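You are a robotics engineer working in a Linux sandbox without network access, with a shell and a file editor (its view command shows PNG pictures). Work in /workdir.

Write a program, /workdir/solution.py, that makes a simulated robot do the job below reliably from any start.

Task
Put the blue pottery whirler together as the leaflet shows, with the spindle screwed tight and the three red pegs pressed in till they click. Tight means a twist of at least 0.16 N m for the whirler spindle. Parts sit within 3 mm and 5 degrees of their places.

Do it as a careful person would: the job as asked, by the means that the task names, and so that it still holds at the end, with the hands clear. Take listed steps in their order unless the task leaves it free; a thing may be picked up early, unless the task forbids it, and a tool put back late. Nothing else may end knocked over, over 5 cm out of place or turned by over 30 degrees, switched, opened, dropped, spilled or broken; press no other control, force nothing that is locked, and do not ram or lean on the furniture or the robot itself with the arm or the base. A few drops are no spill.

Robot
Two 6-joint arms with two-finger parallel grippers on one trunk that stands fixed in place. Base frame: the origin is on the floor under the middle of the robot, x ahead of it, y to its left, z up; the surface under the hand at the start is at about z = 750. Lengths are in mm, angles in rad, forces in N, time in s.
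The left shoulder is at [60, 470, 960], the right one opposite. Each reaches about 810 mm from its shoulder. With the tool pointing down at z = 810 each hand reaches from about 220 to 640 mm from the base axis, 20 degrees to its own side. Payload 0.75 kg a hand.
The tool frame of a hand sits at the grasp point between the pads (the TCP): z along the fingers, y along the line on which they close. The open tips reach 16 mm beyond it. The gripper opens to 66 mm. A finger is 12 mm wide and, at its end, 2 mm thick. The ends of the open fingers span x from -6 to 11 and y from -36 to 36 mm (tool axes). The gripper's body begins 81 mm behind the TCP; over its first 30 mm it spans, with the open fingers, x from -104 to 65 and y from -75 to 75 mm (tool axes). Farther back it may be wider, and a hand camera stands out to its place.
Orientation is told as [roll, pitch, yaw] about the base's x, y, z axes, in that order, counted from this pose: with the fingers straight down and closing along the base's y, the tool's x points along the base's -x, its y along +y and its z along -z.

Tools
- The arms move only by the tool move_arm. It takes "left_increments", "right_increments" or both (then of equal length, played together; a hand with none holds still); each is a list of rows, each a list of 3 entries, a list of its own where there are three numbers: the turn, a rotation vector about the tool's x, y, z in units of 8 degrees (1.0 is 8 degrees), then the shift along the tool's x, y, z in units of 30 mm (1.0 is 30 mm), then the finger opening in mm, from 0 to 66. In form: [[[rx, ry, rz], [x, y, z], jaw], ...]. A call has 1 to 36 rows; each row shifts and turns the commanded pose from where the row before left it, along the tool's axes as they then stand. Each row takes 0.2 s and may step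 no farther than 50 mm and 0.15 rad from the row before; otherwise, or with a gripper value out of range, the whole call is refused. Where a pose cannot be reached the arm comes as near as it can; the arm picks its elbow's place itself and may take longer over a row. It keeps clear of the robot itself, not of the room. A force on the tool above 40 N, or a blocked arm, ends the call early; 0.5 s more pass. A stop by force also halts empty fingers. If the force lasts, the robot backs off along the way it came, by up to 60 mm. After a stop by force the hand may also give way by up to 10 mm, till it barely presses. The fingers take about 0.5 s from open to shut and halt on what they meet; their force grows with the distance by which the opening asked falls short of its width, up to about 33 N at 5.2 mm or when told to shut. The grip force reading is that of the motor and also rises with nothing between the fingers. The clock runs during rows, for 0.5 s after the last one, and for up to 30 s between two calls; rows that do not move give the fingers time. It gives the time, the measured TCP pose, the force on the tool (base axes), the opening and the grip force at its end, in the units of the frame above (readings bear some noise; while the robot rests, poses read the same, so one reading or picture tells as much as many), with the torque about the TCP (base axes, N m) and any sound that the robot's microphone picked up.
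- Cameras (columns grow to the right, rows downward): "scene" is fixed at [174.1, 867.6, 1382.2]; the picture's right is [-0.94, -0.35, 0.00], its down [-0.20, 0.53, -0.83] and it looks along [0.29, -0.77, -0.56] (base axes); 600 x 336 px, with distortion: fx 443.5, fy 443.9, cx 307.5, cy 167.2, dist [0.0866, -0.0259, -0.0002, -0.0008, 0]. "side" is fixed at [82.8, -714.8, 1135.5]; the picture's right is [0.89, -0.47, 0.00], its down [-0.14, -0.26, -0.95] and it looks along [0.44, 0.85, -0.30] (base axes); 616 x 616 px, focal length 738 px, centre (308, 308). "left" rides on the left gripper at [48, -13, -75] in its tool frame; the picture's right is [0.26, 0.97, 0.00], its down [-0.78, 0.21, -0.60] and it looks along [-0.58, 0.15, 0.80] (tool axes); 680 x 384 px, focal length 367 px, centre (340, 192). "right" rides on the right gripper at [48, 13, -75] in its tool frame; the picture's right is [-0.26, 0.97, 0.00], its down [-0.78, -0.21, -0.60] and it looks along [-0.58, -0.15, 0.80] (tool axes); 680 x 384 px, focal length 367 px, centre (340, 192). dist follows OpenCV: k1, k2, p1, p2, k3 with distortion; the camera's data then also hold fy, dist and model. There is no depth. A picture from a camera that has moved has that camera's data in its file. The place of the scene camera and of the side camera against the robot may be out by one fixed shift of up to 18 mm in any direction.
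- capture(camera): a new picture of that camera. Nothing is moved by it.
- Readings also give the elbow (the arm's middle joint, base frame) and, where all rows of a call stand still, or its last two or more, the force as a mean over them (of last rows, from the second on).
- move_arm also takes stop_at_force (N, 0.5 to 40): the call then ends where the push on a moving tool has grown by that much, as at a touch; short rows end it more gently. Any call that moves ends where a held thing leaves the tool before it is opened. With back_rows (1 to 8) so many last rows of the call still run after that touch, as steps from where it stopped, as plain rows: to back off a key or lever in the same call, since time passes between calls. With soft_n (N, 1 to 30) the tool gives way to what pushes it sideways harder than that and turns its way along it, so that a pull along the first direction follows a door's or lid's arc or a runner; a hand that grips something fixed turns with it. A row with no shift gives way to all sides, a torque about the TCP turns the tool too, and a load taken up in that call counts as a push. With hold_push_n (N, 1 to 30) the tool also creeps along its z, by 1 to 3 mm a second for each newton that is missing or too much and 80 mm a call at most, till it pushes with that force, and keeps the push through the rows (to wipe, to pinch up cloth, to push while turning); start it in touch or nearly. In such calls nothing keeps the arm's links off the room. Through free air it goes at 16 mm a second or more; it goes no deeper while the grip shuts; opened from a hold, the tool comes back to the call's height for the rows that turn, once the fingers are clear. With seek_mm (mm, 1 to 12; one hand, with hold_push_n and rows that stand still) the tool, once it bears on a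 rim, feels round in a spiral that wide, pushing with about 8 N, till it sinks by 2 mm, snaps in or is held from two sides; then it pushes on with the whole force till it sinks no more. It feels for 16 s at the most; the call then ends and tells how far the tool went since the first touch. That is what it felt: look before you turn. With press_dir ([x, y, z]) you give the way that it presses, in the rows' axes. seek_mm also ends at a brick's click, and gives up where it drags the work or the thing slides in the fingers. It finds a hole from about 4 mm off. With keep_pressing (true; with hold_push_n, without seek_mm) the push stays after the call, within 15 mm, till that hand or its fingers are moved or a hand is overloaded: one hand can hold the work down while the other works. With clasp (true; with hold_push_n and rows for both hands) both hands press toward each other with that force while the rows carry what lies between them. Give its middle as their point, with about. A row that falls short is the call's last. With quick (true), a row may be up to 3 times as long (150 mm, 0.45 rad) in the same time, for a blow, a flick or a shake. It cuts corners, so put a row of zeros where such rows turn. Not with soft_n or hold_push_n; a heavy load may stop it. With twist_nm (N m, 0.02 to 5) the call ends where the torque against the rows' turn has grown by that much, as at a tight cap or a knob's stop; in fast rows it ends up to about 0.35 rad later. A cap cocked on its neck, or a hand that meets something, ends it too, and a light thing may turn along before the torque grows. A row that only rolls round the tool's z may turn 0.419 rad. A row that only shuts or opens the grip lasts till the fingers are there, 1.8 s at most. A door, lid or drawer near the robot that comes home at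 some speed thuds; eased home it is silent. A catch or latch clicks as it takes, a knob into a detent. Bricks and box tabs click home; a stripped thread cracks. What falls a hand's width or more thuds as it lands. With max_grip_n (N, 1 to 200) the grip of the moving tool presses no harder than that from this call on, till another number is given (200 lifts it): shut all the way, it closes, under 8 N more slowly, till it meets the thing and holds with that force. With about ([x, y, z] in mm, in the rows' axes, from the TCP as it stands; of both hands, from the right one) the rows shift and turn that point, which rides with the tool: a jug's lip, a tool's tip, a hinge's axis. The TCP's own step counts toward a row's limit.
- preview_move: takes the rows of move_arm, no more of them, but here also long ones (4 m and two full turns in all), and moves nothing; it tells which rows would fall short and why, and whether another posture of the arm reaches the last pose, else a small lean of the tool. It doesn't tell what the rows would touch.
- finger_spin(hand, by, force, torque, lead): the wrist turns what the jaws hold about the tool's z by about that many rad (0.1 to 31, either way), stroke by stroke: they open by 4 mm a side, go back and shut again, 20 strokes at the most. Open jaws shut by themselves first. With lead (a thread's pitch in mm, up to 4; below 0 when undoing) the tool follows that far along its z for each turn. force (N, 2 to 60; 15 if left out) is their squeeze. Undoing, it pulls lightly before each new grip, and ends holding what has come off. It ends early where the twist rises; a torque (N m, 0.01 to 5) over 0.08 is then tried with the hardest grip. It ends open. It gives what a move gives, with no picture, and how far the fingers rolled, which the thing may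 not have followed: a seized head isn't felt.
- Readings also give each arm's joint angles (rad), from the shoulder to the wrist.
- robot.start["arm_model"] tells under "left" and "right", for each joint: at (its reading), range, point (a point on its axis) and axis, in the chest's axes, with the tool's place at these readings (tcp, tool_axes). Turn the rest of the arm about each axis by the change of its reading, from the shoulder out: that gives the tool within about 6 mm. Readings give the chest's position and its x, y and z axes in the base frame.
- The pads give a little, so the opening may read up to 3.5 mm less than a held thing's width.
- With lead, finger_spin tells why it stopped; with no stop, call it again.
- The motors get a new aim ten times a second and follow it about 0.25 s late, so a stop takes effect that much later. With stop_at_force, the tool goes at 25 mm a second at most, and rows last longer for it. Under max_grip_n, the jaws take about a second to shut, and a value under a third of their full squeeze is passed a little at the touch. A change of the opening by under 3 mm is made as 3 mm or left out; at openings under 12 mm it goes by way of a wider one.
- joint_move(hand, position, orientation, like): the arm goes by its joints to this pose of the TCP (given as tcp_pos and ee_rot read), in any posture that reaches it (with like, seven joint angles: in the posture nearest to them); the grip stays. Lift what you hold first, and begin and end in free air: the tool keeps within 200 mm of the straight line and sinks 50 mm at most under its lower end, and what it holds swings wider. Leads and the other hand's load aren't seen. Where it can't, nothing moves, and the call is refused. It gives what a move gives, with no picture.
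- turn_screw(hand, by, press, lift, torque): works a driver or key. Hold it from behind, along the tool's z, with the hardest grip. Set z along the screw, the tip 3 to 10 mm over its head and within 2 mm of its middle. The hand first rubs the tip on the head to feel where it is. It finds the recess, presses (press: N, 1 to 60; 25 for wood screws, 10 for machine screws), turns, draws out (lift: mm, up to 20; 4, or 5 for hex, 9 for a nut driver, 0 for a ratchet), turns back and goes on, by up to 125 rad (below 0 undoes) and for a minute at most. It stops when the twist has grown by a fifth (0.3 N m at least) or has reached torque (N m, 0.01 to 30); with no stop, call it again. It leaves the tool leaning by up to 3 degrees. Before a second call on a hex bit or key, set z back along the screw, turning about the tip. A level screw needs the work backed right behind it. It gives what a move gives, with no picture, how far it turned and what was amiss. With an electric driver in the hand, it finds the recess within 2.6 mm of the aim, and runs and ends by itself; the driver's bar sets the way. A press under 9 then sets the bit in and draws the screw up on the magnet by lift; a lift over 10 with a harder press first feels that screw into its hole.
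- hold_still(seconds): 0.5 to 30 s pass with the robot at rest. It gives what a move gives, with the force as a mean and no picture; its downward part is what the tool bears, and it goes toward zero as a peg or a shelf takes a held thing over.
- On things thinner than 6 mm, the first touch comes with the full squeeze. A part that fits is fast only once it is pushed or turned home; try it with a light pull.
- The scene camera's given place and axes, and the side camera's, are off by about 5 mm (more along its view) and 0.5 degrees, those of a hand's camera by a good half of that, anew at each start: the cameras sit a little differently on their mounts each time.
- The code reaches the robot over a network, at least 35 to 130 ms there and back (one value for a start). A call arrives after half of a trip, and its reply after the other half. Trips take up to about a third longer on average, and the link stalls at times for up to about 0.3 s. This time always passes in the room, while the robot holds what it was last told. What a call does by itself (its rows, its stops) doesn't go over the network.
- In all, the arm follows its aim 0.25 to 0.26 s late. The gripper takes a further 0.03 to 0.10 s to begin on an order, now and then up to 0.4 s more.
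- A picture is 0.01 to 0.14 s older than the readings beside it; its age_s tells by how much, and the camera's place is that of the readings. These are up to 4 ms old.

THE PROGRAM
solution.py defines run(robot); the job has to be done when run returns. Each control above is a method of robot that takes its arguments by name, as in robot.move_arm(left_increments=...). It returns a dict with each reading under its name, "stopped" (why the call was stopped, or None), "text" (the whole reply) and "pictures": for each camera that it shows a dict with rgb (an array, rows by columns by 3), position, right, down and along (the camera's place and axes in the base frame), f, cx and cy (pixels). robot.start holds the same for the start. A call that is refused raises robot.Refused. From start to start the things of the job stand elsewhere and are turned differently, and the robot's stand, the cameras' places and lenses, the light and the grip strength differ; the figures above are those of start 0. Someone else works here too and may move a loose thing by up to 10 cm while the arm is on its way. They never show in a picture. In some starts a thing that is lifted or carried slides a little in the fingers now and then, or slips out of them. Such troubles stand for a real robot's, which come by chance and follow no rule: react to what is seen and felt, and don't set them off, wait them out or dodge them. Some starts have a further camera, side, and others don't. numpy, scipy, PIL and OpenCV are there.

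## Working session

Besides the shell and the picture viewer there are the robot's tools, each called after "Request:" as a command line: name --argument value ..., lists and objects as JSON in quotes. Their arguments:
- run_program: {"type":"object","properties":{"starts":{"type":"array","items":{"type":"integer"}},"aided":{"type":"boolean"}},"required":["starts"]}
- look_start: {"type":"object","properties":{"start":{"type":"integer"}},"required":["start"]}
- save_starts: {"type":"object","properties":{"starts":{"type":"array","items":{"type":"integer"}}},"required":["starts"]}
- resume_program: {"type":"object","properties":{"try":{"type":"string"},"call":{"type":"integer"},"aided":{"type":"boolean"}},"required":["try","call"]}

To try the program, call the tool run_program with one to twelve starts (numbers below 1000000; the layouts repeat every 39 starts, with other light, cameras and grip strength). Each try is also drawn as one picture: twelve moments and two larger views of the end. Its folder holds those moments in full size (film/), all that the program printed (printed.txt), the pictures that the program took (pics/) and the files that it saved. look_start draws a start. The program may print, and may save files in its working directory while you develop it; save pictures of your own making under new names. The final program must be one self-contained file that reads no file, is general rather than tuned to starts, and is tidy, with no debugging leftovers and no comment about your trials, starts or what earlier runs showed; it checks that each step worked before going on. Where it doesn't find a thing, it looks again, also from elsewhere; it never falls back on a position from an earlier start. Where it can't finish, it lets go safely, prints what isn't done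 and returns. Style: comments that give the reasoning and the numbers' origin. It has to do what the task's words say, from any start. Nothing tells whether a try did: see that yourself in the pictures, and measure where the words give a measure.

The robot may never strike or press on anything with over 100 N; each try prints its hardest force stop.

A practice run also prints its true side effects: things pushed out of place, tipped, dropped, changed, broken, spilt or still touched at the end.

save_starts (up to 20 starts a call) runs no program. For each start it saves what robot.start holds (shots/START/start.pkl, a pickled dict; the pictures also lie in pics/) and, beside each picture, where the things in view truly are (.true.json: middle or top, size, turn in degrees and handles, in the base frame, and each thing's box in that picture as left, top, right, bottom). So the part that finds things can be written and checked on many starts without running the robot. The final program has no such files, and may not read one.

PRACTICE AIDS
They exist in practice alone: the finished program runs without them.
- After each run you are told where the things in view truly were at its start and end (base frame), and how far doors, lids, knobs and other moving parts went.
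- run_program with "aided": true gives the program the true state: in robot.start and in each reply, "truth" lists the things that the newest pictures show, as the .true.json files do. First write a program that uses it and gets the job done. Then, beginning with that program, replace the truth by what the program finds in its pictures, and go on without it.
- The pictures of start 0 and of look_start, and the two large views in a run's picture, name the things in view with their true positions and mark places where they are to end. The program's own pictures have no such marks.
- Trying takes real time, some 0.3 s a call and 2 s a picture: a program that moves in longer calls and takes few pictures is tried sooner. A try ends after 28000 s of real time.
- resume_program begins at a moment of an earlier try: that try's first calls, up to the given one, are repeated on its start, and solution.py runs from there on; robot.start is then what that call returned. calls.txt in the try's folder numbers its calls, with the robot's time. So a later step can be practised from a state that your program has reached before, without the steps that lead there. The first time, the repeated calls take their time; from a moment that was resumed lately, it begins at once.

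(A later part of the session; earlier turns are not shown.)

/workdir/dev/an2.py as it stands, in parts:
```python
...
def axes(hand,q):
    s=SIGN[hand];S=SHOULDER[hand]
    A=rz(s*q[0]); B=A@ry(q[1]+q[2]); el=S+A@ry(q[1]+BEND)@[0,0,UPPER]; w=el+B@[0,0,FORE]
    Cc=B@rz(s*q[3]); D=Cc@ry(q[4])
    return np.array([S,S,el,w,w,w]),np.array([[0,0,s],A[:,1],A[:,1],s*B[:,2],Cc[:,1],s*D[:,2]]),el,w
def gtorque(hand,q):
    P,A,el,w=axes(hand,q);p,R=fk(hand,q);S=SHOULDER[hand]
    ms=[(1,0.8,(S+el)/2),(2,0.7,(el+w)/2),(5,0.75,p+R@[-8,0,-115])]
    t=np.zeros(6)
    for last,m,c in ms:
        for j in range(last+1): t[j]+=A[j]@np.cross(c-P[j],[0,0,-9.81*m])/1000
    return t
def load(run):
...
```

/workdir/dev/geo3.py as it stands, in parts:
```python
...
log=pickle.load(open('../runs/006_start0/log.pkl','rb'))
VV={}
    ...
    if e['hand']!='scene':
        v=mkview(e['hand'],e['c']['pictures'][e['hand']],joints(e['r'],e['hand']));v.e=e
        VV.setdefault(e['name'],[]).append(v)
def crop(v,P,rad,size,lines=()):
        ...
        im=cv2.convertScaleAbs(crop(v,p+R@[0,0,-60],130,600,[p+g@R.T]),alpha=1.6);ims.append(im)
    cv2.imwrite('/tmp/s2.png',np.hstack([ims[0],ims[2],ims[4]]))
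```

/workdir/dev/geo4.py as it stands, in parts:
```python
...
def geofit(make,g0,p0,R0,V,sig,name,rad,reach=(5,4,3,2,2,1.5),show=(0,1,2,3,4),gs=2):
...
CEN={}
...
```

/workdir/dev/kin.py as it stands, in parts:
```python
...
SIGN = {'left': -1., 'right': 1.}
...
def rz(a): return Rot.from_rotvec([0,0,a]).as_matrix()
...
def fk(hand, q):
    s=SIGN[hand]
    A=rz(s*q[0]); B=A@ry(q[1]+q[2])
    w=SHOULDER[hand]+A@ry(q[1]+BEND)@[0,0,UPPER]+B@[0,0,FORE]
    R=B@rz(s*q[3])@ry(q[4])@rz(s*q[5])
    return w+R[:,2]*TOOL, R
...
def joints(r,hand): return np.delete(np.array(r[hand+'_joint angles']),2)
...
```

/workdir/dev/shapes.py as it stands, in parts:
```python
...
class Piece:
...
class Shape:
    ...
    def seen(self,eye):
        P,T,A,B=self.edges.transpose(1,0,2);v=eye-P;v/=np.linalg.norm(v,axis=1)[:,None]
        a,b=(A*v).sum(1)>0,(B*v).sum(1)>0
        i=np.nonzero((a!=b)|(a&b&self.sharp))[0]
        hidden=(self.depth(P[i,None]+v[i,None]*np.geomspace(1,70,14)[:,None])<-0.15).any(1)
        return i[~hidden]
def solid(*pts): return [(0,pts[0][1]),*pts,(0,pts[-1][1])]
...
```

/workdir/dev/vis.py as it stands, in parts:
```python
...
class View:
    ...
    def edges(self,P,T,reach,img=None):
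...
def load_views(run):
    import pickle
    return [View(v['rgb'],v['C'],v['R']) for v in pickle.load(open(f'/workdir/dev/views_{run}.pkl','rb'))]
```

View /tmp/s1.png

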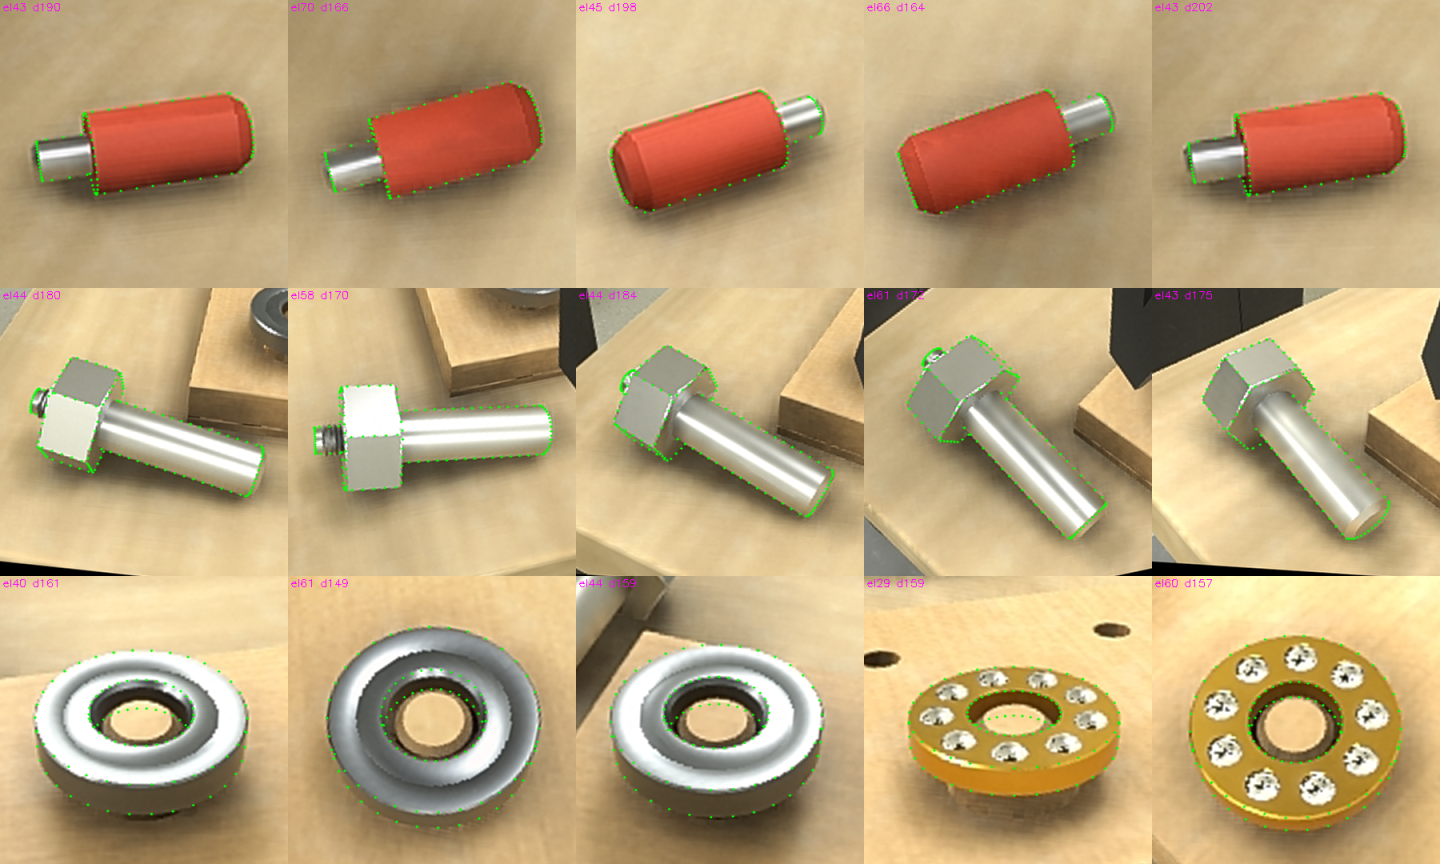

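```bash
cd /workdir/dev
cat > geo5.py <<'E'
from geo4 import *
def head(ro,ri,z0,z1,rh,w,zs,rb,db,hole,zb):
    P=[Piece([(ri,z0),(ro,z0),(ro,z1-1),(ro-1,z1),(ri,z1)]),Piece(solid((rh,0),(rh,z1)))]
    for k in range(6):
        R=rz(k*np.pi/3)[:2,:2];L=((57-9 if k%2==0 else 66.5)-20)/2
        P.append(Piece(solid((1,zs),(1,z1)),np.array([[L,-w],[L,w],[-L,w],[-L,-w]])@R.T,R@[20+L,0]))
        if k%2==0: P.append(Piece([(hole,zb),(rb,zb),(rb,z1),(hole,z1)],None,R@[db,0]))
    return Shape(*P)
g=[80,66,26,40,21,3.7,30,10.5,56,5,26];p=np.array([488,314,750.]);V=VV['head'];sh=head(*g);out=[]
for a in np.radians(np.arange(0,120,3)):
    R=rz(a);sc=0
    for v in V[:4]:
        i=sh.seen((v.pos-p)@R);sc+=np.minimum(v.edges(p+sh.edges[i,0]@R.T,sh.edges[i,1]@R.T,2)[2],50).mean()
    out.append((sc,a))
a=max(out)[1];print(np.degrees(a))
CEN['head']=35
im=geofit(head,g,p,rz(a),V,[3,3,.01,.01,.01,5],'head',90,reach=(4,3,3,2,2,1.5,1.5),gs=1,show=(0,1,3))
def ortho(v,z,x0,x1,y0,y1,s):
    A=np.array([[1/s,0,x0],[0,-1/s,y1],[0,0,z]])-np.outer(v.pos,[0,0,1])
    H=np.array([[v.f,0,v.c[0]],[0,v.f,v.c[1]],[0,0,1]])@v.axes.T@A
    return cv2.warpPerspective(v.rgb[...,::-1],H,(int((x1-x0)*s),int((y1-y0)*s)),flags=cv2.INTER_CUBIC|cv2.WARP_INVERSE_MAP)
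b=np.hstack([ortho(v,768,315,585,-160,-10,2) for v in VV['board'][:2]])
def box(a,b,z): return Shape(Piece(solid((1,0),(1,z)),[[a,-b],[a,b],[-a,b],[-a,-b]],step=6))
geofit(box,[125,60,18],np.array([450,-85,750.]),np.eye(3),VV['board'],[3,3,.01,.01,.01,2],'board',140,show=(0,))
c=np.hstack([crop(v,p+rz(a+k*2.094)@[56,0,40],16,270) for v,k in ((V[0],0),(V[1],1),(V[3],0),(V[3],1))])
cv2.imwrite('/tmp/s1.png',np.vstack([im,b,c]))
import pickle
for i in (0,1,30):
    s=pickle.load(open(f'../shots/{i}/start.pkl','rb'))
sc=log[-1]['c']['pictures']['scene'];cv2.imwrite('/tmp/s2.png',sc['rgb'][...,::-1])
E
time python3 geo5.py
```

```text
78.0
head pose [ 0.11  0.29 -0.    0.   -0.01 -1.18] geo [80.05 65.93 25.98 39.82 21.03  3.64 30.08 11.01 56.02  5.67 25.93] n 4731 med 0.21
board pose [ 0.6  -0.14 -0.    0.    0.    0.07] geo [125.44  60.    16.1 ] n 391 med 0.13
real	0m13.059s
user	0m13.373s
sys	0m0.709s
```

View /tmp/s1.png

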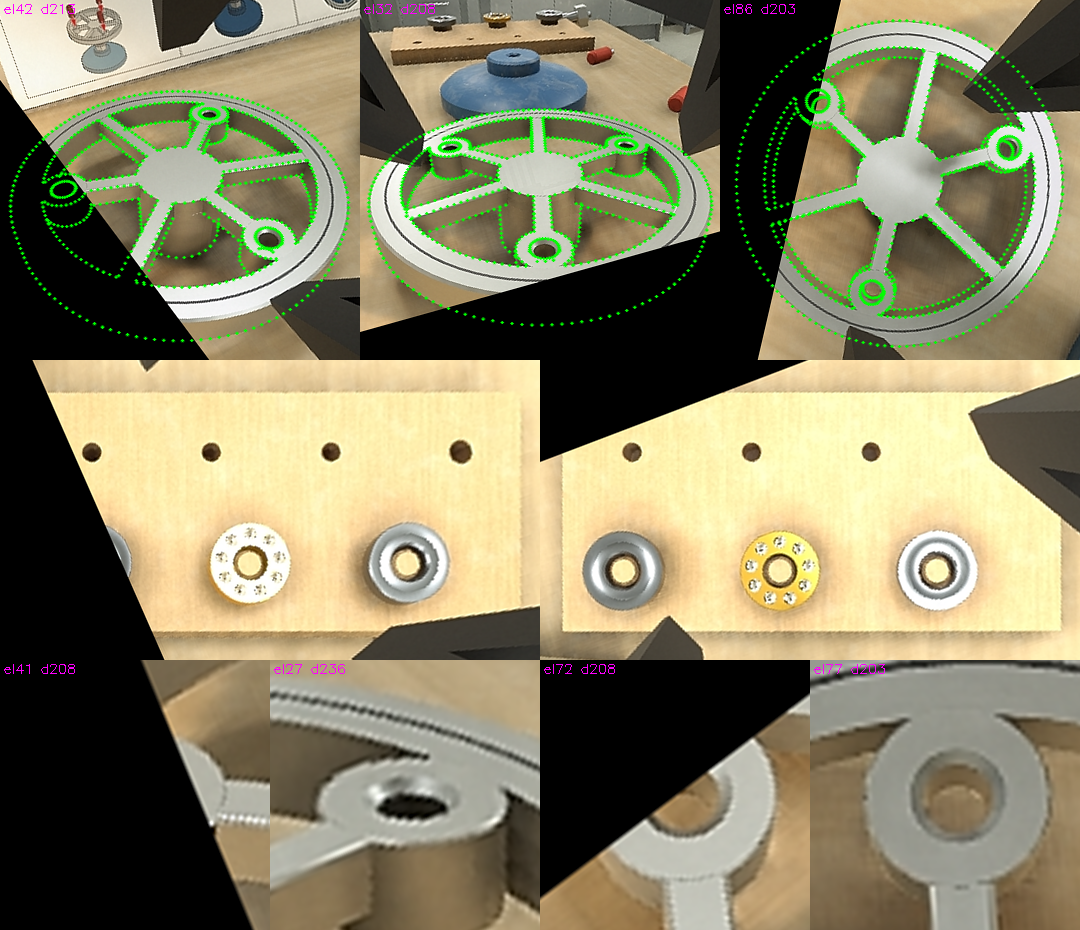

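View /tmp/s2.png

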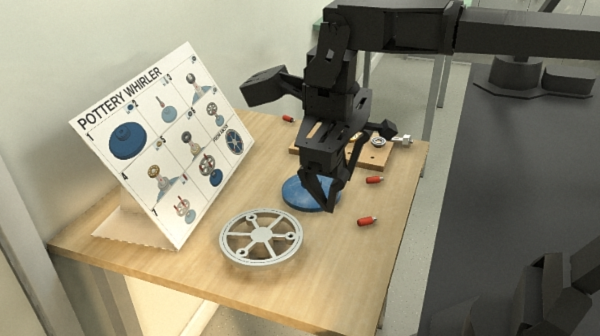

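```bash
cd /workdir/dev
cat > geo6.py <<'E'
from geo4 import *
import pickle
V=load_views('004_start0')[::2]
foot=lambda z0,r1,z1,z2,z3,z4,zb,h,hz,hc:Shape(Piece(solid((68,0),(68,z0),(r1,z1),(50,z2),(36,z3),(24,z4))),Piece([(h,27),(24,27),(24,zb),(22,42),(hc,42),(h,hz)]),crease=40)
CEN['foot']=20
im=geofit(foot,[13,62.5,20,23.6,26.4,28.3,39.5,5.2,39.8,7],np.array([461.17,110.7,750.7]),np.eye(3),V,[1,1,1,.01,.01,.01],'foot',75,reach=(3,2,2,1.5,1.5,1.5),gs=1,show=(0,18,3))
sc=log[-1]['c']['pictures']['scene']
for uv in ((472,65),(420,335),(428,142),(372,335),(48,246)):
    n=cv2.undistortPoints(np.array([[uv]],float),np.array([[sc['f'],0,sc['cx']],[0,sc['fy'],sc['cy']],[0,0,1]]),sc['dist'])[0,0]
    d=sc['right']*n[0]+sc['down']*n[1]+sc['along']
    print(uv,[(sc['position']+d*(z-sc['position'][2])/d[2])[:2] for z in (750,833)])
L=[e for r in ('004_start0','004_start5') for e in pickle.load(open(f'../runs/{r}/log.pkl','rb')) if e['c']]
Q=np.array([e['cmd'] for e in L]);E=np.array([joints(e['r'],e['hand'])-e['cmd'] for e in L])*1000;S=np.array([np.sign(e['cmd']-e['q0']) for e in L])
for a,b in ((.45,.55),(.55,.65),(.65,.8),(.8,1),(1,1.3),(1.3,2.5)):
    m=(Q[:,2]>a)&(Q[:,2]<=b);print(a,b,m.sum(),E[m].mean(0),E[m].std(0))
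from an2 import gtorque
T=np.array([gtorque(e['hand'],e['cmd']) for e in L]);m=Q[:,2]>0.75
for j in range(6):
    A=np.c_[np.ones(m.sum()),S[m,j],T[m,j]];c=np.linalg.lstsq(A,E[m,j],rcond=None)[0];print(j,c,(E[m,j]-A@c).std(),T[m,j].mean(),T[m,j].std())
E
python3 geo6.py
```

```text
foot pose [ 0.04 -0.   -0.19  0.01 -0.    0.  ] geo [13.33 60.93 19.66 23.6  26.4  28.3  35.05  5.24 39.55  6.69] n 12159 med 0.17
(472, 65) [array([ 166.14, -852.84]), array([ 167.18, -626.97])]
(420, 335) [array([162.78, 384.38]), array([164.26, 447.82])]
(428, 142) [array([ 236.23, -232.19]), array([228.07, -87.8 ])]
(372, 335) [array([234.66, 412.51]), array([226.71, 472.26])]
(48, 246) [array([881.66, 436.66]), array([788.77, 493.23])]
0.45 0.55 8 [  1.06  12.32 -26.31  -3.18  16.94   5.42] [ 2.82 14.98 26.53  8.04 13.63  8.81]
0.55 0.65 8 [  1.13  20.49 -25.3   -4.33  15.84   3.26] [ 3.59 12.63 16.19  7.22  9.28  9.33]
0.65 0.8 21 [ -0.23  10.29 -10.14  -4.19   7.62  -0.62] [ 5.74 11.52 14.22  9.36  9.73  8.53]
0.8 1 31 [ 0.91  9.1  -8.48 -4.3   7.51  0.31] [ 5.52 11.81 11.68  7.97  6.82  8.51]
1 1.3 51 [ 1.88 14.06 -6.54 -2.81  4.87  1.12] [ 5.25 14.5  13.79  9.39  7.81  9.35]
1.3 2.5 61 [ 1.38 13.74 -7.11 -1.93  2.75  1.55] [ 6.17 11.53  9.2  13.42  5.89 12.61]
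0 [ 1.14 -4.79  0.  ] 3.1686931887060976 0.0 0.0
1 [-16.79 -12.77   4.03] 5.5073829487861525 7.013798938588861 0.8561643211181182
2 [-28.26  -6.38   6.92] 9.482523448436465 3.220701518455664 0.16634431586118328
3 [ -3.27  -4.08 -11.28] 10.49773028163094 -0.06206004161442456 0.16571826493334388
4 [ 3.99 -1.92  2.78] 6.704685250093512 0.09852295262971061 0.129141980682781
5 [ 1.24 -7.99 28.44] 7.16455384083732 0.0013444445541995272 0.018220149126441747
```

```bash
cd /workdir/dev
cat > /tmp/a.py <<'E'
import sys; sys.path.insert(0,'/workdir/dev')
from an2 import *
for run in ('004_start0','004_start5'):
  L=pickle.load(open(f'../runs/{run}/log.pkl','rb'))
  for h in SIGN:
    T=[];E=[]
    for e in L:
        if e['hand']!=h or e['cmd'][2]<0.75: continue
        q=joints(e['r'],h);P,A,_,_=axes(h,q);p,R=fk(h,q)
        T.append(np.cross(A,p-P)@e['r'][h+'_contact_force']/1000+A@e['r'][h+'_torque']);E.append((q-e['cmd'])*1000)
    T=np.array(T);E=np.array(E)
    print(run,h,[(round(np.polyfit(T[:,j],E[:,j],1)[0],1),round(np.corrcoef(T[:,j],E[:,j])[0,1],2),round(T[:,j].std(),2)) for j in range(6)])
E
python3 /tmp/a.py | sed 's/np.float64//g'
```

```text
004_start0 left [((3.6), (0.43), (0.62)), ((2.4), (0.18), (0.79)), ((2.9), (0.64), (1.97)), ((-1.1), (-0.05), (0.25)), ((-0.9), (-0.26), (1.41)), ((65.5), (0.74), (0.09))]
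004_start0 right [((2.6), (0.3), (0.54)), ((3.1), (0.24), (0.95)), ((1.8), (0.41), (2.08)), ((-1.5), (-0.04), (0.16)), ((0.2), (0.05), (1.67)), ((53.8), (0.55), (0.09))]
004_start5 left [((3.2), (0.35), (0.57)), ((1.0), (0.1), (0.96)), ((2.0), (0.45), (2.32)), ((4.7), (0.15), (0.18)), ((0.7), (0.22), (1.63)), ((60.6), (0.59), (0.08))]
004_start5 right [((1.5), (0.19), (0.68)), ((1.8), (0.17), (1.06)), ((2.7), (0.6), (2.33)), ((1.9), (0.05), (0.2)), ((-0.1), (-0.03), (1.7)), ((45.9), (0.4), (0.08))]
```

```bash
cd /workdir; ls dev; cat dev/kin.py; cat dev/vis.py
```

```text
an1.py
an2.py
an3.py
an4.py
crops.py
e1.py
e2.py
e3.py
e4.py
geo1.py
geo2.py
geo3.py
geo4.py
geo5.py
geo6.py
kin.py
sfm.py
sfm_004_start0.pkl
sfm_004_start5.pkl
shapes.py
sheet.py
views_004_start0.pkl
views_004_start5.pkl
vis.py
import numpy as np
import cv2
from scipy.spatial.transform import Rotation as Rot

SHOULDER = {'left': np.array([60., 470., 960.]), 'right': np.array([60., -470., 960.])}
SIGN = {'left': -1., 'right': 1.}
UPPER, BEND, FORE, TOOL = 305.85, 0.196, 300.0, 199.7
LIMITS = np.array([[-3.05, 3.05], [-1.81, 1.22], [0.035, 3.1], [-3.05, 3.05], [-1.83, 2.19], [-3.05, 3.05]])
DOWN = np.diag([-1., 1., -1.])
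def rx(a): return Rot.from_rotvec([a,0,0]).as_matrix()
def ry(a): return Rot.from_rotvec([0,a,0]).as_matrix()
def rz(a): return Rot.from_rotvec([0,0,a]).as_matrix()
def unit(v): v=np.asarray(v,float); return v/np.linalg.norm(v)
def from_rpy(r): return Rot.from_euler('xyz', r).as_matrix() @ DOWN
def to_rpy(R): return Rot.from_matrix(R @ DOWN).as_euler('xyz')
def fk(hand, q):
    s=SIGN[hand]
    A=rz(s*q[0]); B=A@ry(q[1]+q[2])
    w=SHOULDER[hand]+A@ry(q[1]+BEND)@[0,0,UPPER]+B@[0,0,FORE]
    R=B@rz(s*q[3])@ry(q[4])@rz(s*q[5])
    return w+R[:,2]*TOOL, R
def ik(hand,p,R):
    s=SIGN[hand]
    w=p-R[:,2]*TOOL-SHOULDER[hand]
    d=np.linalg.norm(w)
    c=(d*d-UPPER**2-FORE**2)/(2*UPPER*FORE)
    if abs(c)>1: return []
    e=np.arccos(c)
    az=np.arctan2(w[1],w[0])
    el=np.arctan2(np.hypot(w[0],w[1]),w[2])
    q1=el-np.arctan2(FORE*np.sin(e),UPPER+FORE*np.cos(e))-BEND
    q2=e+BEND
    M=(rz(az)@ry(q1+q2)).T@R
    b=np.arccos(np.clip(M[2,2],-1,1))
    out=[]
    for f in (1,-1):
        a=np.arctan2(f*M[1,2],f*M[0,2]); c=np.arctan2(f*M[2,1],-f*M[2,0])
        q=np.array([s*az,q1,q2,s*a,f*b,s*c])
        if np.all(q>=LIMITS[:,0]) and np.all(q<=LIMITS[:,1]): out.append(q)
    return out
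def joints(r,hand): return np.delete(np.array(r[hand+'_joint angles']),2)
def pose(r,hand): return np.array(r[hand+'_tcp_pos']), from_rpy(r[hand+'_ee_rot'])
def rows_between(p0,R0,p1,R1,jaw,step=40.,turn=0.13):
    rv=Rot.from_matrix(R0.T@R1).as_rotvec()
    n=max(1,int(np.ceil(max(np.linalg.norm(p1-p0)/step,np.linalg.norm(rv)/turn))))
    rows=[];R=R0
    for i in range(n):
        rows.append([list(np.degrees(rv/n)/8),list(R.T@(p1-p0)/n/30),jaw])
        R=R@Rot.from_rotvec(rv/n).as_matrix()
    return rows
CAM_AT={'left':np.array([48.,-13,-75]),'right':np.array([48.,13,-75])}
def rows_joint(hand,q0,q1,jaw,step=40.,turn=0.12):
    n=1
    while True:
        P=[fk(hand,q0+(q1-q0)*i/n) for i in range(n+1)]
        rows=[];ok=True
        for (a,A),(b,B) in zip(P,P[1:]):
            rv=Rot.from_matrix(A.T@B).as_rotvec()
            if np.linalg.norm(rv)>turn or np.linalg.norm(b-a)>step: ok=False;break
            rows.append([list(np.degrees(rv)/8),list(A.T@(b-a)/30),jaw])
        if ok: return rows
        n+=1
def orth(M):
    u,_,vt=np.linalg.svd(M); return u@vt
CAM_AT={h:np.array([48.2,12.8*s,-74.7]) for h,s in SIGN.items()}
CAM_AXES={h:orth(np.array([[-0.256*s,0.9667,0],[-0.7756,-0.2054*s,-0.597],[-0.577,-0.1528*s,0.8023]]).T) for h,s in SIGN.items()}
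from kin import *
Z=np.array([0,0,1.])
class View:
    def __init__(self,rgb,pos,axes,f=367.4,c=(339.5,191.5)):
        self.rgb=rgb; self.img=rgb.astype(np.float32); self.pos=pos; self.axes=axes; self.f=f; self.c=np.array(c)
        dark=(cv2.blur(rgb,(3,3)).max(2)<72).astype(np.uint8)
        dark=cv2.morphologyEx(dark,cv2.MORPH_OPEN,np.ones((9,9)))
        n,lab,st,_=cv2.connectedComponentsWithStats(dark)
        self.free=cv2.dilate(((st[:,4]>3000)[lab]&(dark>0)).astype(np.uint8),np.ones((11,11)))==0
    def project(self,P):
        pc=(P-self.pos)@self.axes
        return pc[...,:2]/np.maximum(pc[...,2:],1)*self.f+self.c
    def sample(self,uv,img=None):
        img=self.img if img is None else img
        s=uv.shape[:-1];u=uv.reshape(s[0],-1,2).astype(np.float32)
        return cv2.remap(img,u,None,cv2.INTER_LINEAR,borderMode=cv2.BORDER_REPLICATE).reshape(s+img.shape[2:])
    def usable(self,uv,margin=3):
        h,w=self.free.shape;i=np.round(uv).astype(int)
        ok=(i[...,0]>=margin)&(i[...,0]<w-margin)&(i[...,1]>=margin)&(i[...,1]<h-margin)
        return ok&self.free[np.clip(i[...,1],0,h-1),np.clip(i[...,0],0,w-1)]
    def edges(self,P,T,reach,img=None):
        uv=self.project(P);t=self.project(P+T*0.2)-uv;t/=np.linalg.norm(t,axis=1,keepdims=True)+1e-9
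        n=np.c_[-t[:,1],t[:,0]]
        s=np.arange(-reach-1.5,reach+1.51,0.5)
        prof=self.sample(uv[:,None,None]+s[:,None,None]*n[:,None,None]+np.array([-1.5,0,1.5])[:,None]*t[:,None,None],img).mean(2)
        if prof.ndim==2: prof=prof[...,None]
        g=np.linalg.norm(prof[:,4:]-prof[:,:-4],axis=2);s=s[2:-2]
        peak=(g[:,1:-1]>=g[:,:-2])&(g[:,1:-1]>g[:,2:])
        k=(g[:,1:-1]*peak*np.exp(-0.5*(s[1:-1]/(0.8*reach))**2)).argmax(1)+1;i=np.arange(len(k))
        a,b,c=g[i,k-1],g[i,k],g[i,k+1]
        d=s[k]+0.25*(a-c)/np.minimum(a-2*b+c,-1e-6)
        hit=uv+d[:,None]*n
        return hit,n,np.where(peak[i,k-1]&self.usable(uv)&self.usable(hit),b,0)
def circle(r,z,n=48,c=(0,0)):
    a=np.arange(n)*2*np.pi/n
    return np.c_[c[0]+r*np.cos(a),c[1]+r*np.sin(a),np.full(n,z)],np.c_[-np.sin(a),np.cos(a),np.zeros(n)]
def load_views(run):
    import pickle
    return [View(v['rgb'],v['C'],v['R']) for v in pickle.load(open(f'/workdir/dev/views_{run}.pkl','rb'))]
```

```bash
cd /workdir; cat dev/shapes.py; cat dev/geo3.py; cat dev/geo4.py; cat dev/sheet.py
```

```text
from vis import *
class Piece:
    def __init__(self, profile, outline=None, at=(0,0), step=3.):
        self.profile=np.array(profile,float); self.at=np.array([at[0],at[1],0.])
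        self.round=outline is None
        if self.round:
            n=72 if self.profile[:,0].max()>30 else 32
            a=np.arange(n)*2*np.pi/n; outline=np.c_[np.cos(a),np.sin(a)]*(1+(np.pi/n)**2/2.5)
        O=np.array(outline,float); side=np.roll(O,-1,0)-O
        self.walls=np.c_[side[:,1],-side[:,0]]; self.walls/=(self.walls*O).sum(1)[:,None]
        d=np.roll(self.profile,-1,0)-self.profile
        self.faces=np.c_[d[:,1],-d[:,0]]/np.linalg.norm(d,axis=1)[:,None]
        V=np.array([np.c_[O*r,np.full(len(O),z)] for r,z in self.profile])+self.at
        N=np.array([np.c_[self.walls*a,np.full(len(O),b)] for a,b in self.faces]); N/=np.linalg.norm(N,axis=2,keepdims=True)
        rows=[]
        for i in range(len(V)):
            for j in range(len(O)):
                for end,other in ((V[i,(j+1)%len(O)],N[i-1,j]),(V[(i+1)%len(V),j],N[i,j-1])):
                    t=end-V[i,j];length=np.linalg.norm(t)
                    if length<0.3 or N[i,j]@other>0.99999 or np.hypot(*((end+V[i,j])/2-self.at)[:2])<0.1: continue
                    k=max(1,int(length/step+0.4321))
                    rows+=[(V[i,j]+t*(m+.5)/k,t/length,N[i,j],other) for m in range(k)]
        self.edges=np.array(rows)
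    def depth(self,P):
        P=P-self.at
        r=np.hypot(P[...,0],P[...,1]) if self.round else (P[...,:2]@self.walls.T).max(-1)
        d=np.stack([r,P[...,2]],-1)@self.faces.T-(self.faces*self.profile).sum(1)
        if not self.round: d=d*np.where(np.abs(self.faces[:,0])>.5,1/np.linalg.norm(self.walls,axis=1).max(),1)
        on_axis=(self.profile[:,0]==0)&(np.roll(self.profile[:,0],-1)==0)
        return d[...,~on_axis].max(-1)
class Shape:
    def __init__(self,*pieces,crease=60):
        self.pieces=pieces
        E=[]
        for p in pieces:
            keep=np.ones(len(p.edges),bool)
            for o in pieces:
                if o is not p: keep&=o.depth(p.edges[:,0])>0.05
            E.append(p.edges[keep])
        self.edges=np.vstack(E)
        self.sharp=(self.edges[:,2]*self.edges[:,3]).sum(1)<np.cos(np.radians(crease-1))
    def depth(self,P): return np.min([p.depth(P) for p in self.pieces],0)
    def seen(self,eye):
        P,T,A,B=self.edges.transpose(1,0,2);v=eye-P;v/=np.linalg.norm(v,axis=1)[:,None]
        a,b=(A*v).sum(1)>0,(B*v).sum(1)>0
        i=np.nonzero((a!=b)|(a&b&self.sharp))[0]
        hidden=(self.depth(P[i,None]+v[i,None]*np.geomspace(1,70,14)[:,None])<-0.15).any(1)
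        return i[~hidden]
def solid(*pts): return [(0,pts[0][1]),*pts,(0,pts[-1][1])]
HEX=np.array([[np.cos(a),np.sin(a)] for a in np.arange(6)*np.pi/3])/np.cos(np.pi/6)
from vis import *
import pickle
CAL={'left':dict(off=[-0.15,0.11,-0.62,-0.03,-0.8,-0.11],cam=[1.89,1.36,-4.05,0.09,0.04,-0.02],base=[-6.17,-1.81,-0.18,0.17,0.25,0]),
'right':dict(off=[0.29,-0.15,-0.12,-0.68,1.86,-2.67],cam=[-0.15,-0.98,-5.12,-0.11,-0.05,-0.05],base=[6.94,-0.08,-1.2,-0.2,0.17,0])}
def true_tool(h,q):
    k=CAL[h];p,R=fk(h,q+np.radians(k['off']));B=Rot.from_rotvec(np.radians(k['base'][3:])).as_matrix()
    return SHOULDER[h]+k['base'][:3]+B@(p-SHOULDER[h]),B@R
def mkview(h,pic,q0):
    R=orth(np.array([pic['right'],pic['down'],pic['along']]).T)@CAM_AXES[h].T;p=pic['position']-R@CAM_AT[h]
    q=min(ik(h,p,R) or [q0],key=lambda x:np.abs(x-q0).sum());k=CAL[h]
    p,R=true_tool(h,q)
    v=View(pic['rgb'],p+R@(CAM_AT[h]+k['cam'][:3]),R@Rot.from_rotvec(np.radians(k['cam'][3:])).as_matrix()@CAM_AXES[h]);v.tool=(p,R)
    return v
log=pickle.load(open('../runs/006_start0/log.pkl','rb'))
VV={}
for e in log:
    if e['hand']!='scene':
        v=mkview(e['hand'],e['c']['pictures'][e['hand']],joints(e['r'],e['hand']));v.e=e
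        VV.setdefault(e['name'],[]).append(v)
def crop(v,P,rad,size,lines=()):
    d=np.array(P)-v.pos
    z=d/np.linalg.norm(d);x=np.cross(z,[0,0,1]);x/=np.linalg.norm(x);y=np.cross(z,x)
    f=size/2/rad*np.linalg.norm(d)
    H=np.array([[v.f,0,v.c[0]],[0,v.f,v.c[1]],[0,0,1]])@v.axes.T@np.c_[x,y,z]@np.linalg.inv([[f,0,size/2],[0,f,size/2],[0,0,1]])
    im=cv2.warpPerspective(v.rgb[...,::-1],H,(size,size),flags=cv2.INTER_CUBIC|cv2.WARP_INVERSE_MAP)
    for L in lines:
        pc=(L-v.pos)@np.c_[x,y,z];uv=pc[:,:2]/pc[:,2:]*f+size/2
        for u in uv: cv2.circle(im,(int(u[0]*4),int(u[1]*4)),4,(0,255,0),-1,cv2.LINE_AA,2)
    cv2.putText(im,f"el{np.degrees(np.arcsin(-z[2])):.0f} d{np.linalg.norm(d):.0f}",(3,13),0,0.45,(255,0,255),1)
    return im
if __name__=='__main__':
    cv2.imwrite('/tmp/s1.png',np.vstack([np.hstack([crop(v,[316,171,758],28,360) for v in VV['peg'][:5]]),np.hstack([crop(v,[315,-166,763],45,360) for v in VV['spindle'][:5]]),
      np.hstack([crop(v,[360,-115,780],26,360) for v in VV['washer'][:3]]+[crop(v,[435,-115,780],26,360) for v in VV['ring'][:2]])]))
    print(log[-2]['side']['pictures']['side']['rgb'].shape)
    ims=[]
    for v in VV['gripper']:
        p,R=true_tool('left',joints(v.e['r'],'left'))
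        side=abs(R[:,1]@unit(v.pos-p))>0.5
        g=np.array([[a,0,-b] if side else [0,a,-b] for a in range(-120,121,20) for b in range(-20,201,20)],float)
        im=cv2.convertScaleAbs(crop(v,p+R@[0,0,-60],130,600,[p+g@R.T]),alpha=1.6);ims.append(im)
    cv2.imwrite('/tmp/s2.png',np.hstack([ims[0],ims[2],ims[4]]))
from geo3 import *
from shapes import *
from scipy.optimize import least_squares
np.set_printoptions(precision=2,suppress=True,linewidth=200)
def geofit(make,g0,p0,R0,V,sig,name,rad,reach=(5,4,3,2,2,1.5),show=(0,1,2,3,4),gs=2):
    x=np.r_[np.zeros(6),g0].astype(float);g0=np.array(g0,float);n=len(x)
    x=np.r_[x,np.zeros(2*len(V))]
    def place(x,E): 
        R=R0@Rot.from_rotvec(x[3:6]/57.3).as_matrix();return p0+x[:3]+E[:,0]@R.T,E[:,1]@R.T,R
    for re in reach:
        sh=make(*x[6:n]);P,T,R=place(x,sh.edges);obs=[]
        for k,v in enumerate(V):
            i=sh.seen((v.pos-p0-x[:3])@R);sft=v.axes[:,:2]@x[n+2*k:n+2*k+2];hit,nn,s=v.edges(P[i]+sft,T[i],re);ok=s>14
            obs.append((v,i[ok],hit[ok],nn[ok]))
        def f(x,sh=None):
            P=place(x,(sh or make(*x[6:n])).edges)[0]
            return np.concatenate([((v.project(P[i]+v.axes[:,:2]@x[n+2*k:n+2*k+2])-h)*nn).sum(1) for k,(v,i,h,nn) in enumerate(obs)])
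        r=f(x,sh);J=np.array([(f(x+1e-4*e,None if 6<=j<n else sh)-r)/1e-4 for j,e in enumerate(np.eye(len(x)))]).T
        S=np.r_[sig,[gs]*len(g0),[0.25]*(2*len(V))];x0=np.r_[np.zeros(6),g0,np.zeros(2*len(V))];d=np.zeros(len(x))
        for it in range(10):
            w=1/(1+((r+J@d)/(re/4))**2)
            d=-np.linalg.solve(J.T@(J*w[:,None])+np.diag(1/S**2),J.T@(w*r)+(x-x0)/S**2)
        x+=d
    print(name,'pose',x[:6],'geo',x[6:n],'n',len(r),'med',np.median(np.abs(r)).round(2))
    sh=make(*x[6:n]);P,T,R=place(x,sh.edges)
    return np.hstack([crop(V[k],p0+R0@[0,0,CEN.get(name,0)],rad,360,[P[sh.seen((V[k].pos-p0-x[:3])@R)]+V[k].axes[:,:2]@x[n+2*k:n+2*k+2]]) for k in show])
CEN={}
def axisR(a,roll=0):
    z=unit(a);y=unit(np.cross(Z,z));return np.c_[np.cross(y,z),y,z]@rz(roll)
peg=lambda r,z0,z1,c,rp,zp,cp:Shape(Piece(solid((r,z0),(r,z1-c),(r-c,z1))),Piece(solid((rp-cp,zp),(rp,zp+cp),(rp,z0+0.5))))
spin=lambda h,z0,z1,r,z2,c,rt,zt:Shape(Piece(solid((h,z0),(h,z1)),HEX),Piece(solid((r,z1-.5),(r,z2-c),(r-c,z2))),Piece(solid((rt,zt),(rt,z0+.5))))
wash=lambda ro,ri,z0,z1:Shape(Piece([(ri,z0),(ro,z0),(ro,z1),(ri,z1)]))

def yaws(sh,p,V,dz,rolls=(0,)):
    out=[]
    for a in np.radians(np.arange(0,360,4)):
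      for ro in rolls:
        R=axisR([np.cos(a),np.sin(a),dz],ro);sc=0
        for v in V[:5]:
            i=sh.seen((v.pos-p)@R);sc+=np.minimum(v.edges(p+sh.edges[i,0]@R.T,sh.edges[i,1]@R.T,2)[2],50).mean()
        out.append((sc,a,ro))
    sc,a,ro=max(out);print('yaw',np.degrees(a),ro);return axisR([np.cos(a),np.sin(a),dz],ro)
if __name__=='__main__':
    g=[8,-10,21,3,4,-21,1];p=np.array([316,171,758.])
    ims=[geofit(peg,g,p,yaws(peg(*g),p,VV['peg'],0),VV['peg'],[3,3,3,8,8,.01],'peg',28,reach=(4,3,3,2,2,1.5,1.5),gs=1)]
    g=[15,-28,-11,8,37,1.5,5,-37];p=np.array([315,-166,763.])
    ims+=[geofit(spin,g,p,yaws(spin(*g),p,VV['spindle'],-.14,(0,np.pi/6)),VV['spindle'],[3,3,3,8,8,30],'spindle',45,reach=(4,3,3,2,2,1.5,1.5),gs=1)]
    ims+=[np.hstack([geofit(wash,[19,8.7,-3.5,3.5],np.array([360,-115,779.5]),np.eye(3),VV['washer'],[3,3,.01,.01,.01,.01],'washer',26,show=(0,1,2)),geofit(wash,[19,8.7,-2.5,2.5],np.array([435,-115,780]),np.eye(3),VV['ring'],[3,3,.01,.01,.01,.01],'ring',26,show=(0,1))])]
    cv2.imwrite('/tmp/s1.png',cv2.resize(np.vstack(ims),None,fx=.8,fy=.8,interpolation=cv2.INTER_AREA))
import sys, cv2, numpy as np, os
# usage: sheet.py out cols scale [rot] files...
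out,cols,scale=sys.argv[1],int(sys.argv[2]),float(sys.argv[3])
fs=sys.argv[4:]
rot=False
if fs[0]=='rot': rot=True; fs=fs[1:]
ims=[]
for f in fs:
    crop=None
    if '@' in f:
        f,c=f.split('@'); crop=[int(x) for x in c.split(',')]
    im=cv2.imread(f)
    if crop: im=im[crop[1]:crop[3],crop[0]:crop[2]]
    if rot: im=im[::-1,::-1]
    im=cv2.resize(im,None,fx=scale,fy=scale,interpolation=cv2.INTER_CUBIC if scale>1 else cv2.INTER_AREA)
    cv2.putText(im,os.path.basename(f)[:-4],(4,14),0,0.5,(255,0,255),1)
    ims.append(im)
H=max(i.shape[0] for i in ims);W=max(i.shape[1] for i in ims)
ims=[cv2.copyMakeBorder(i,0,H-i.shape[0],0,W-i.shape[1],cv2.BORDER_CONSTANT) for i in ims]
while len(ims)%cols: ims.append(ims[0]*0)
cv2.imwrite(out,np.vstack([np.hstack(ims[i:i+cols]) for i in range(0,len(ims),cols)]))
```

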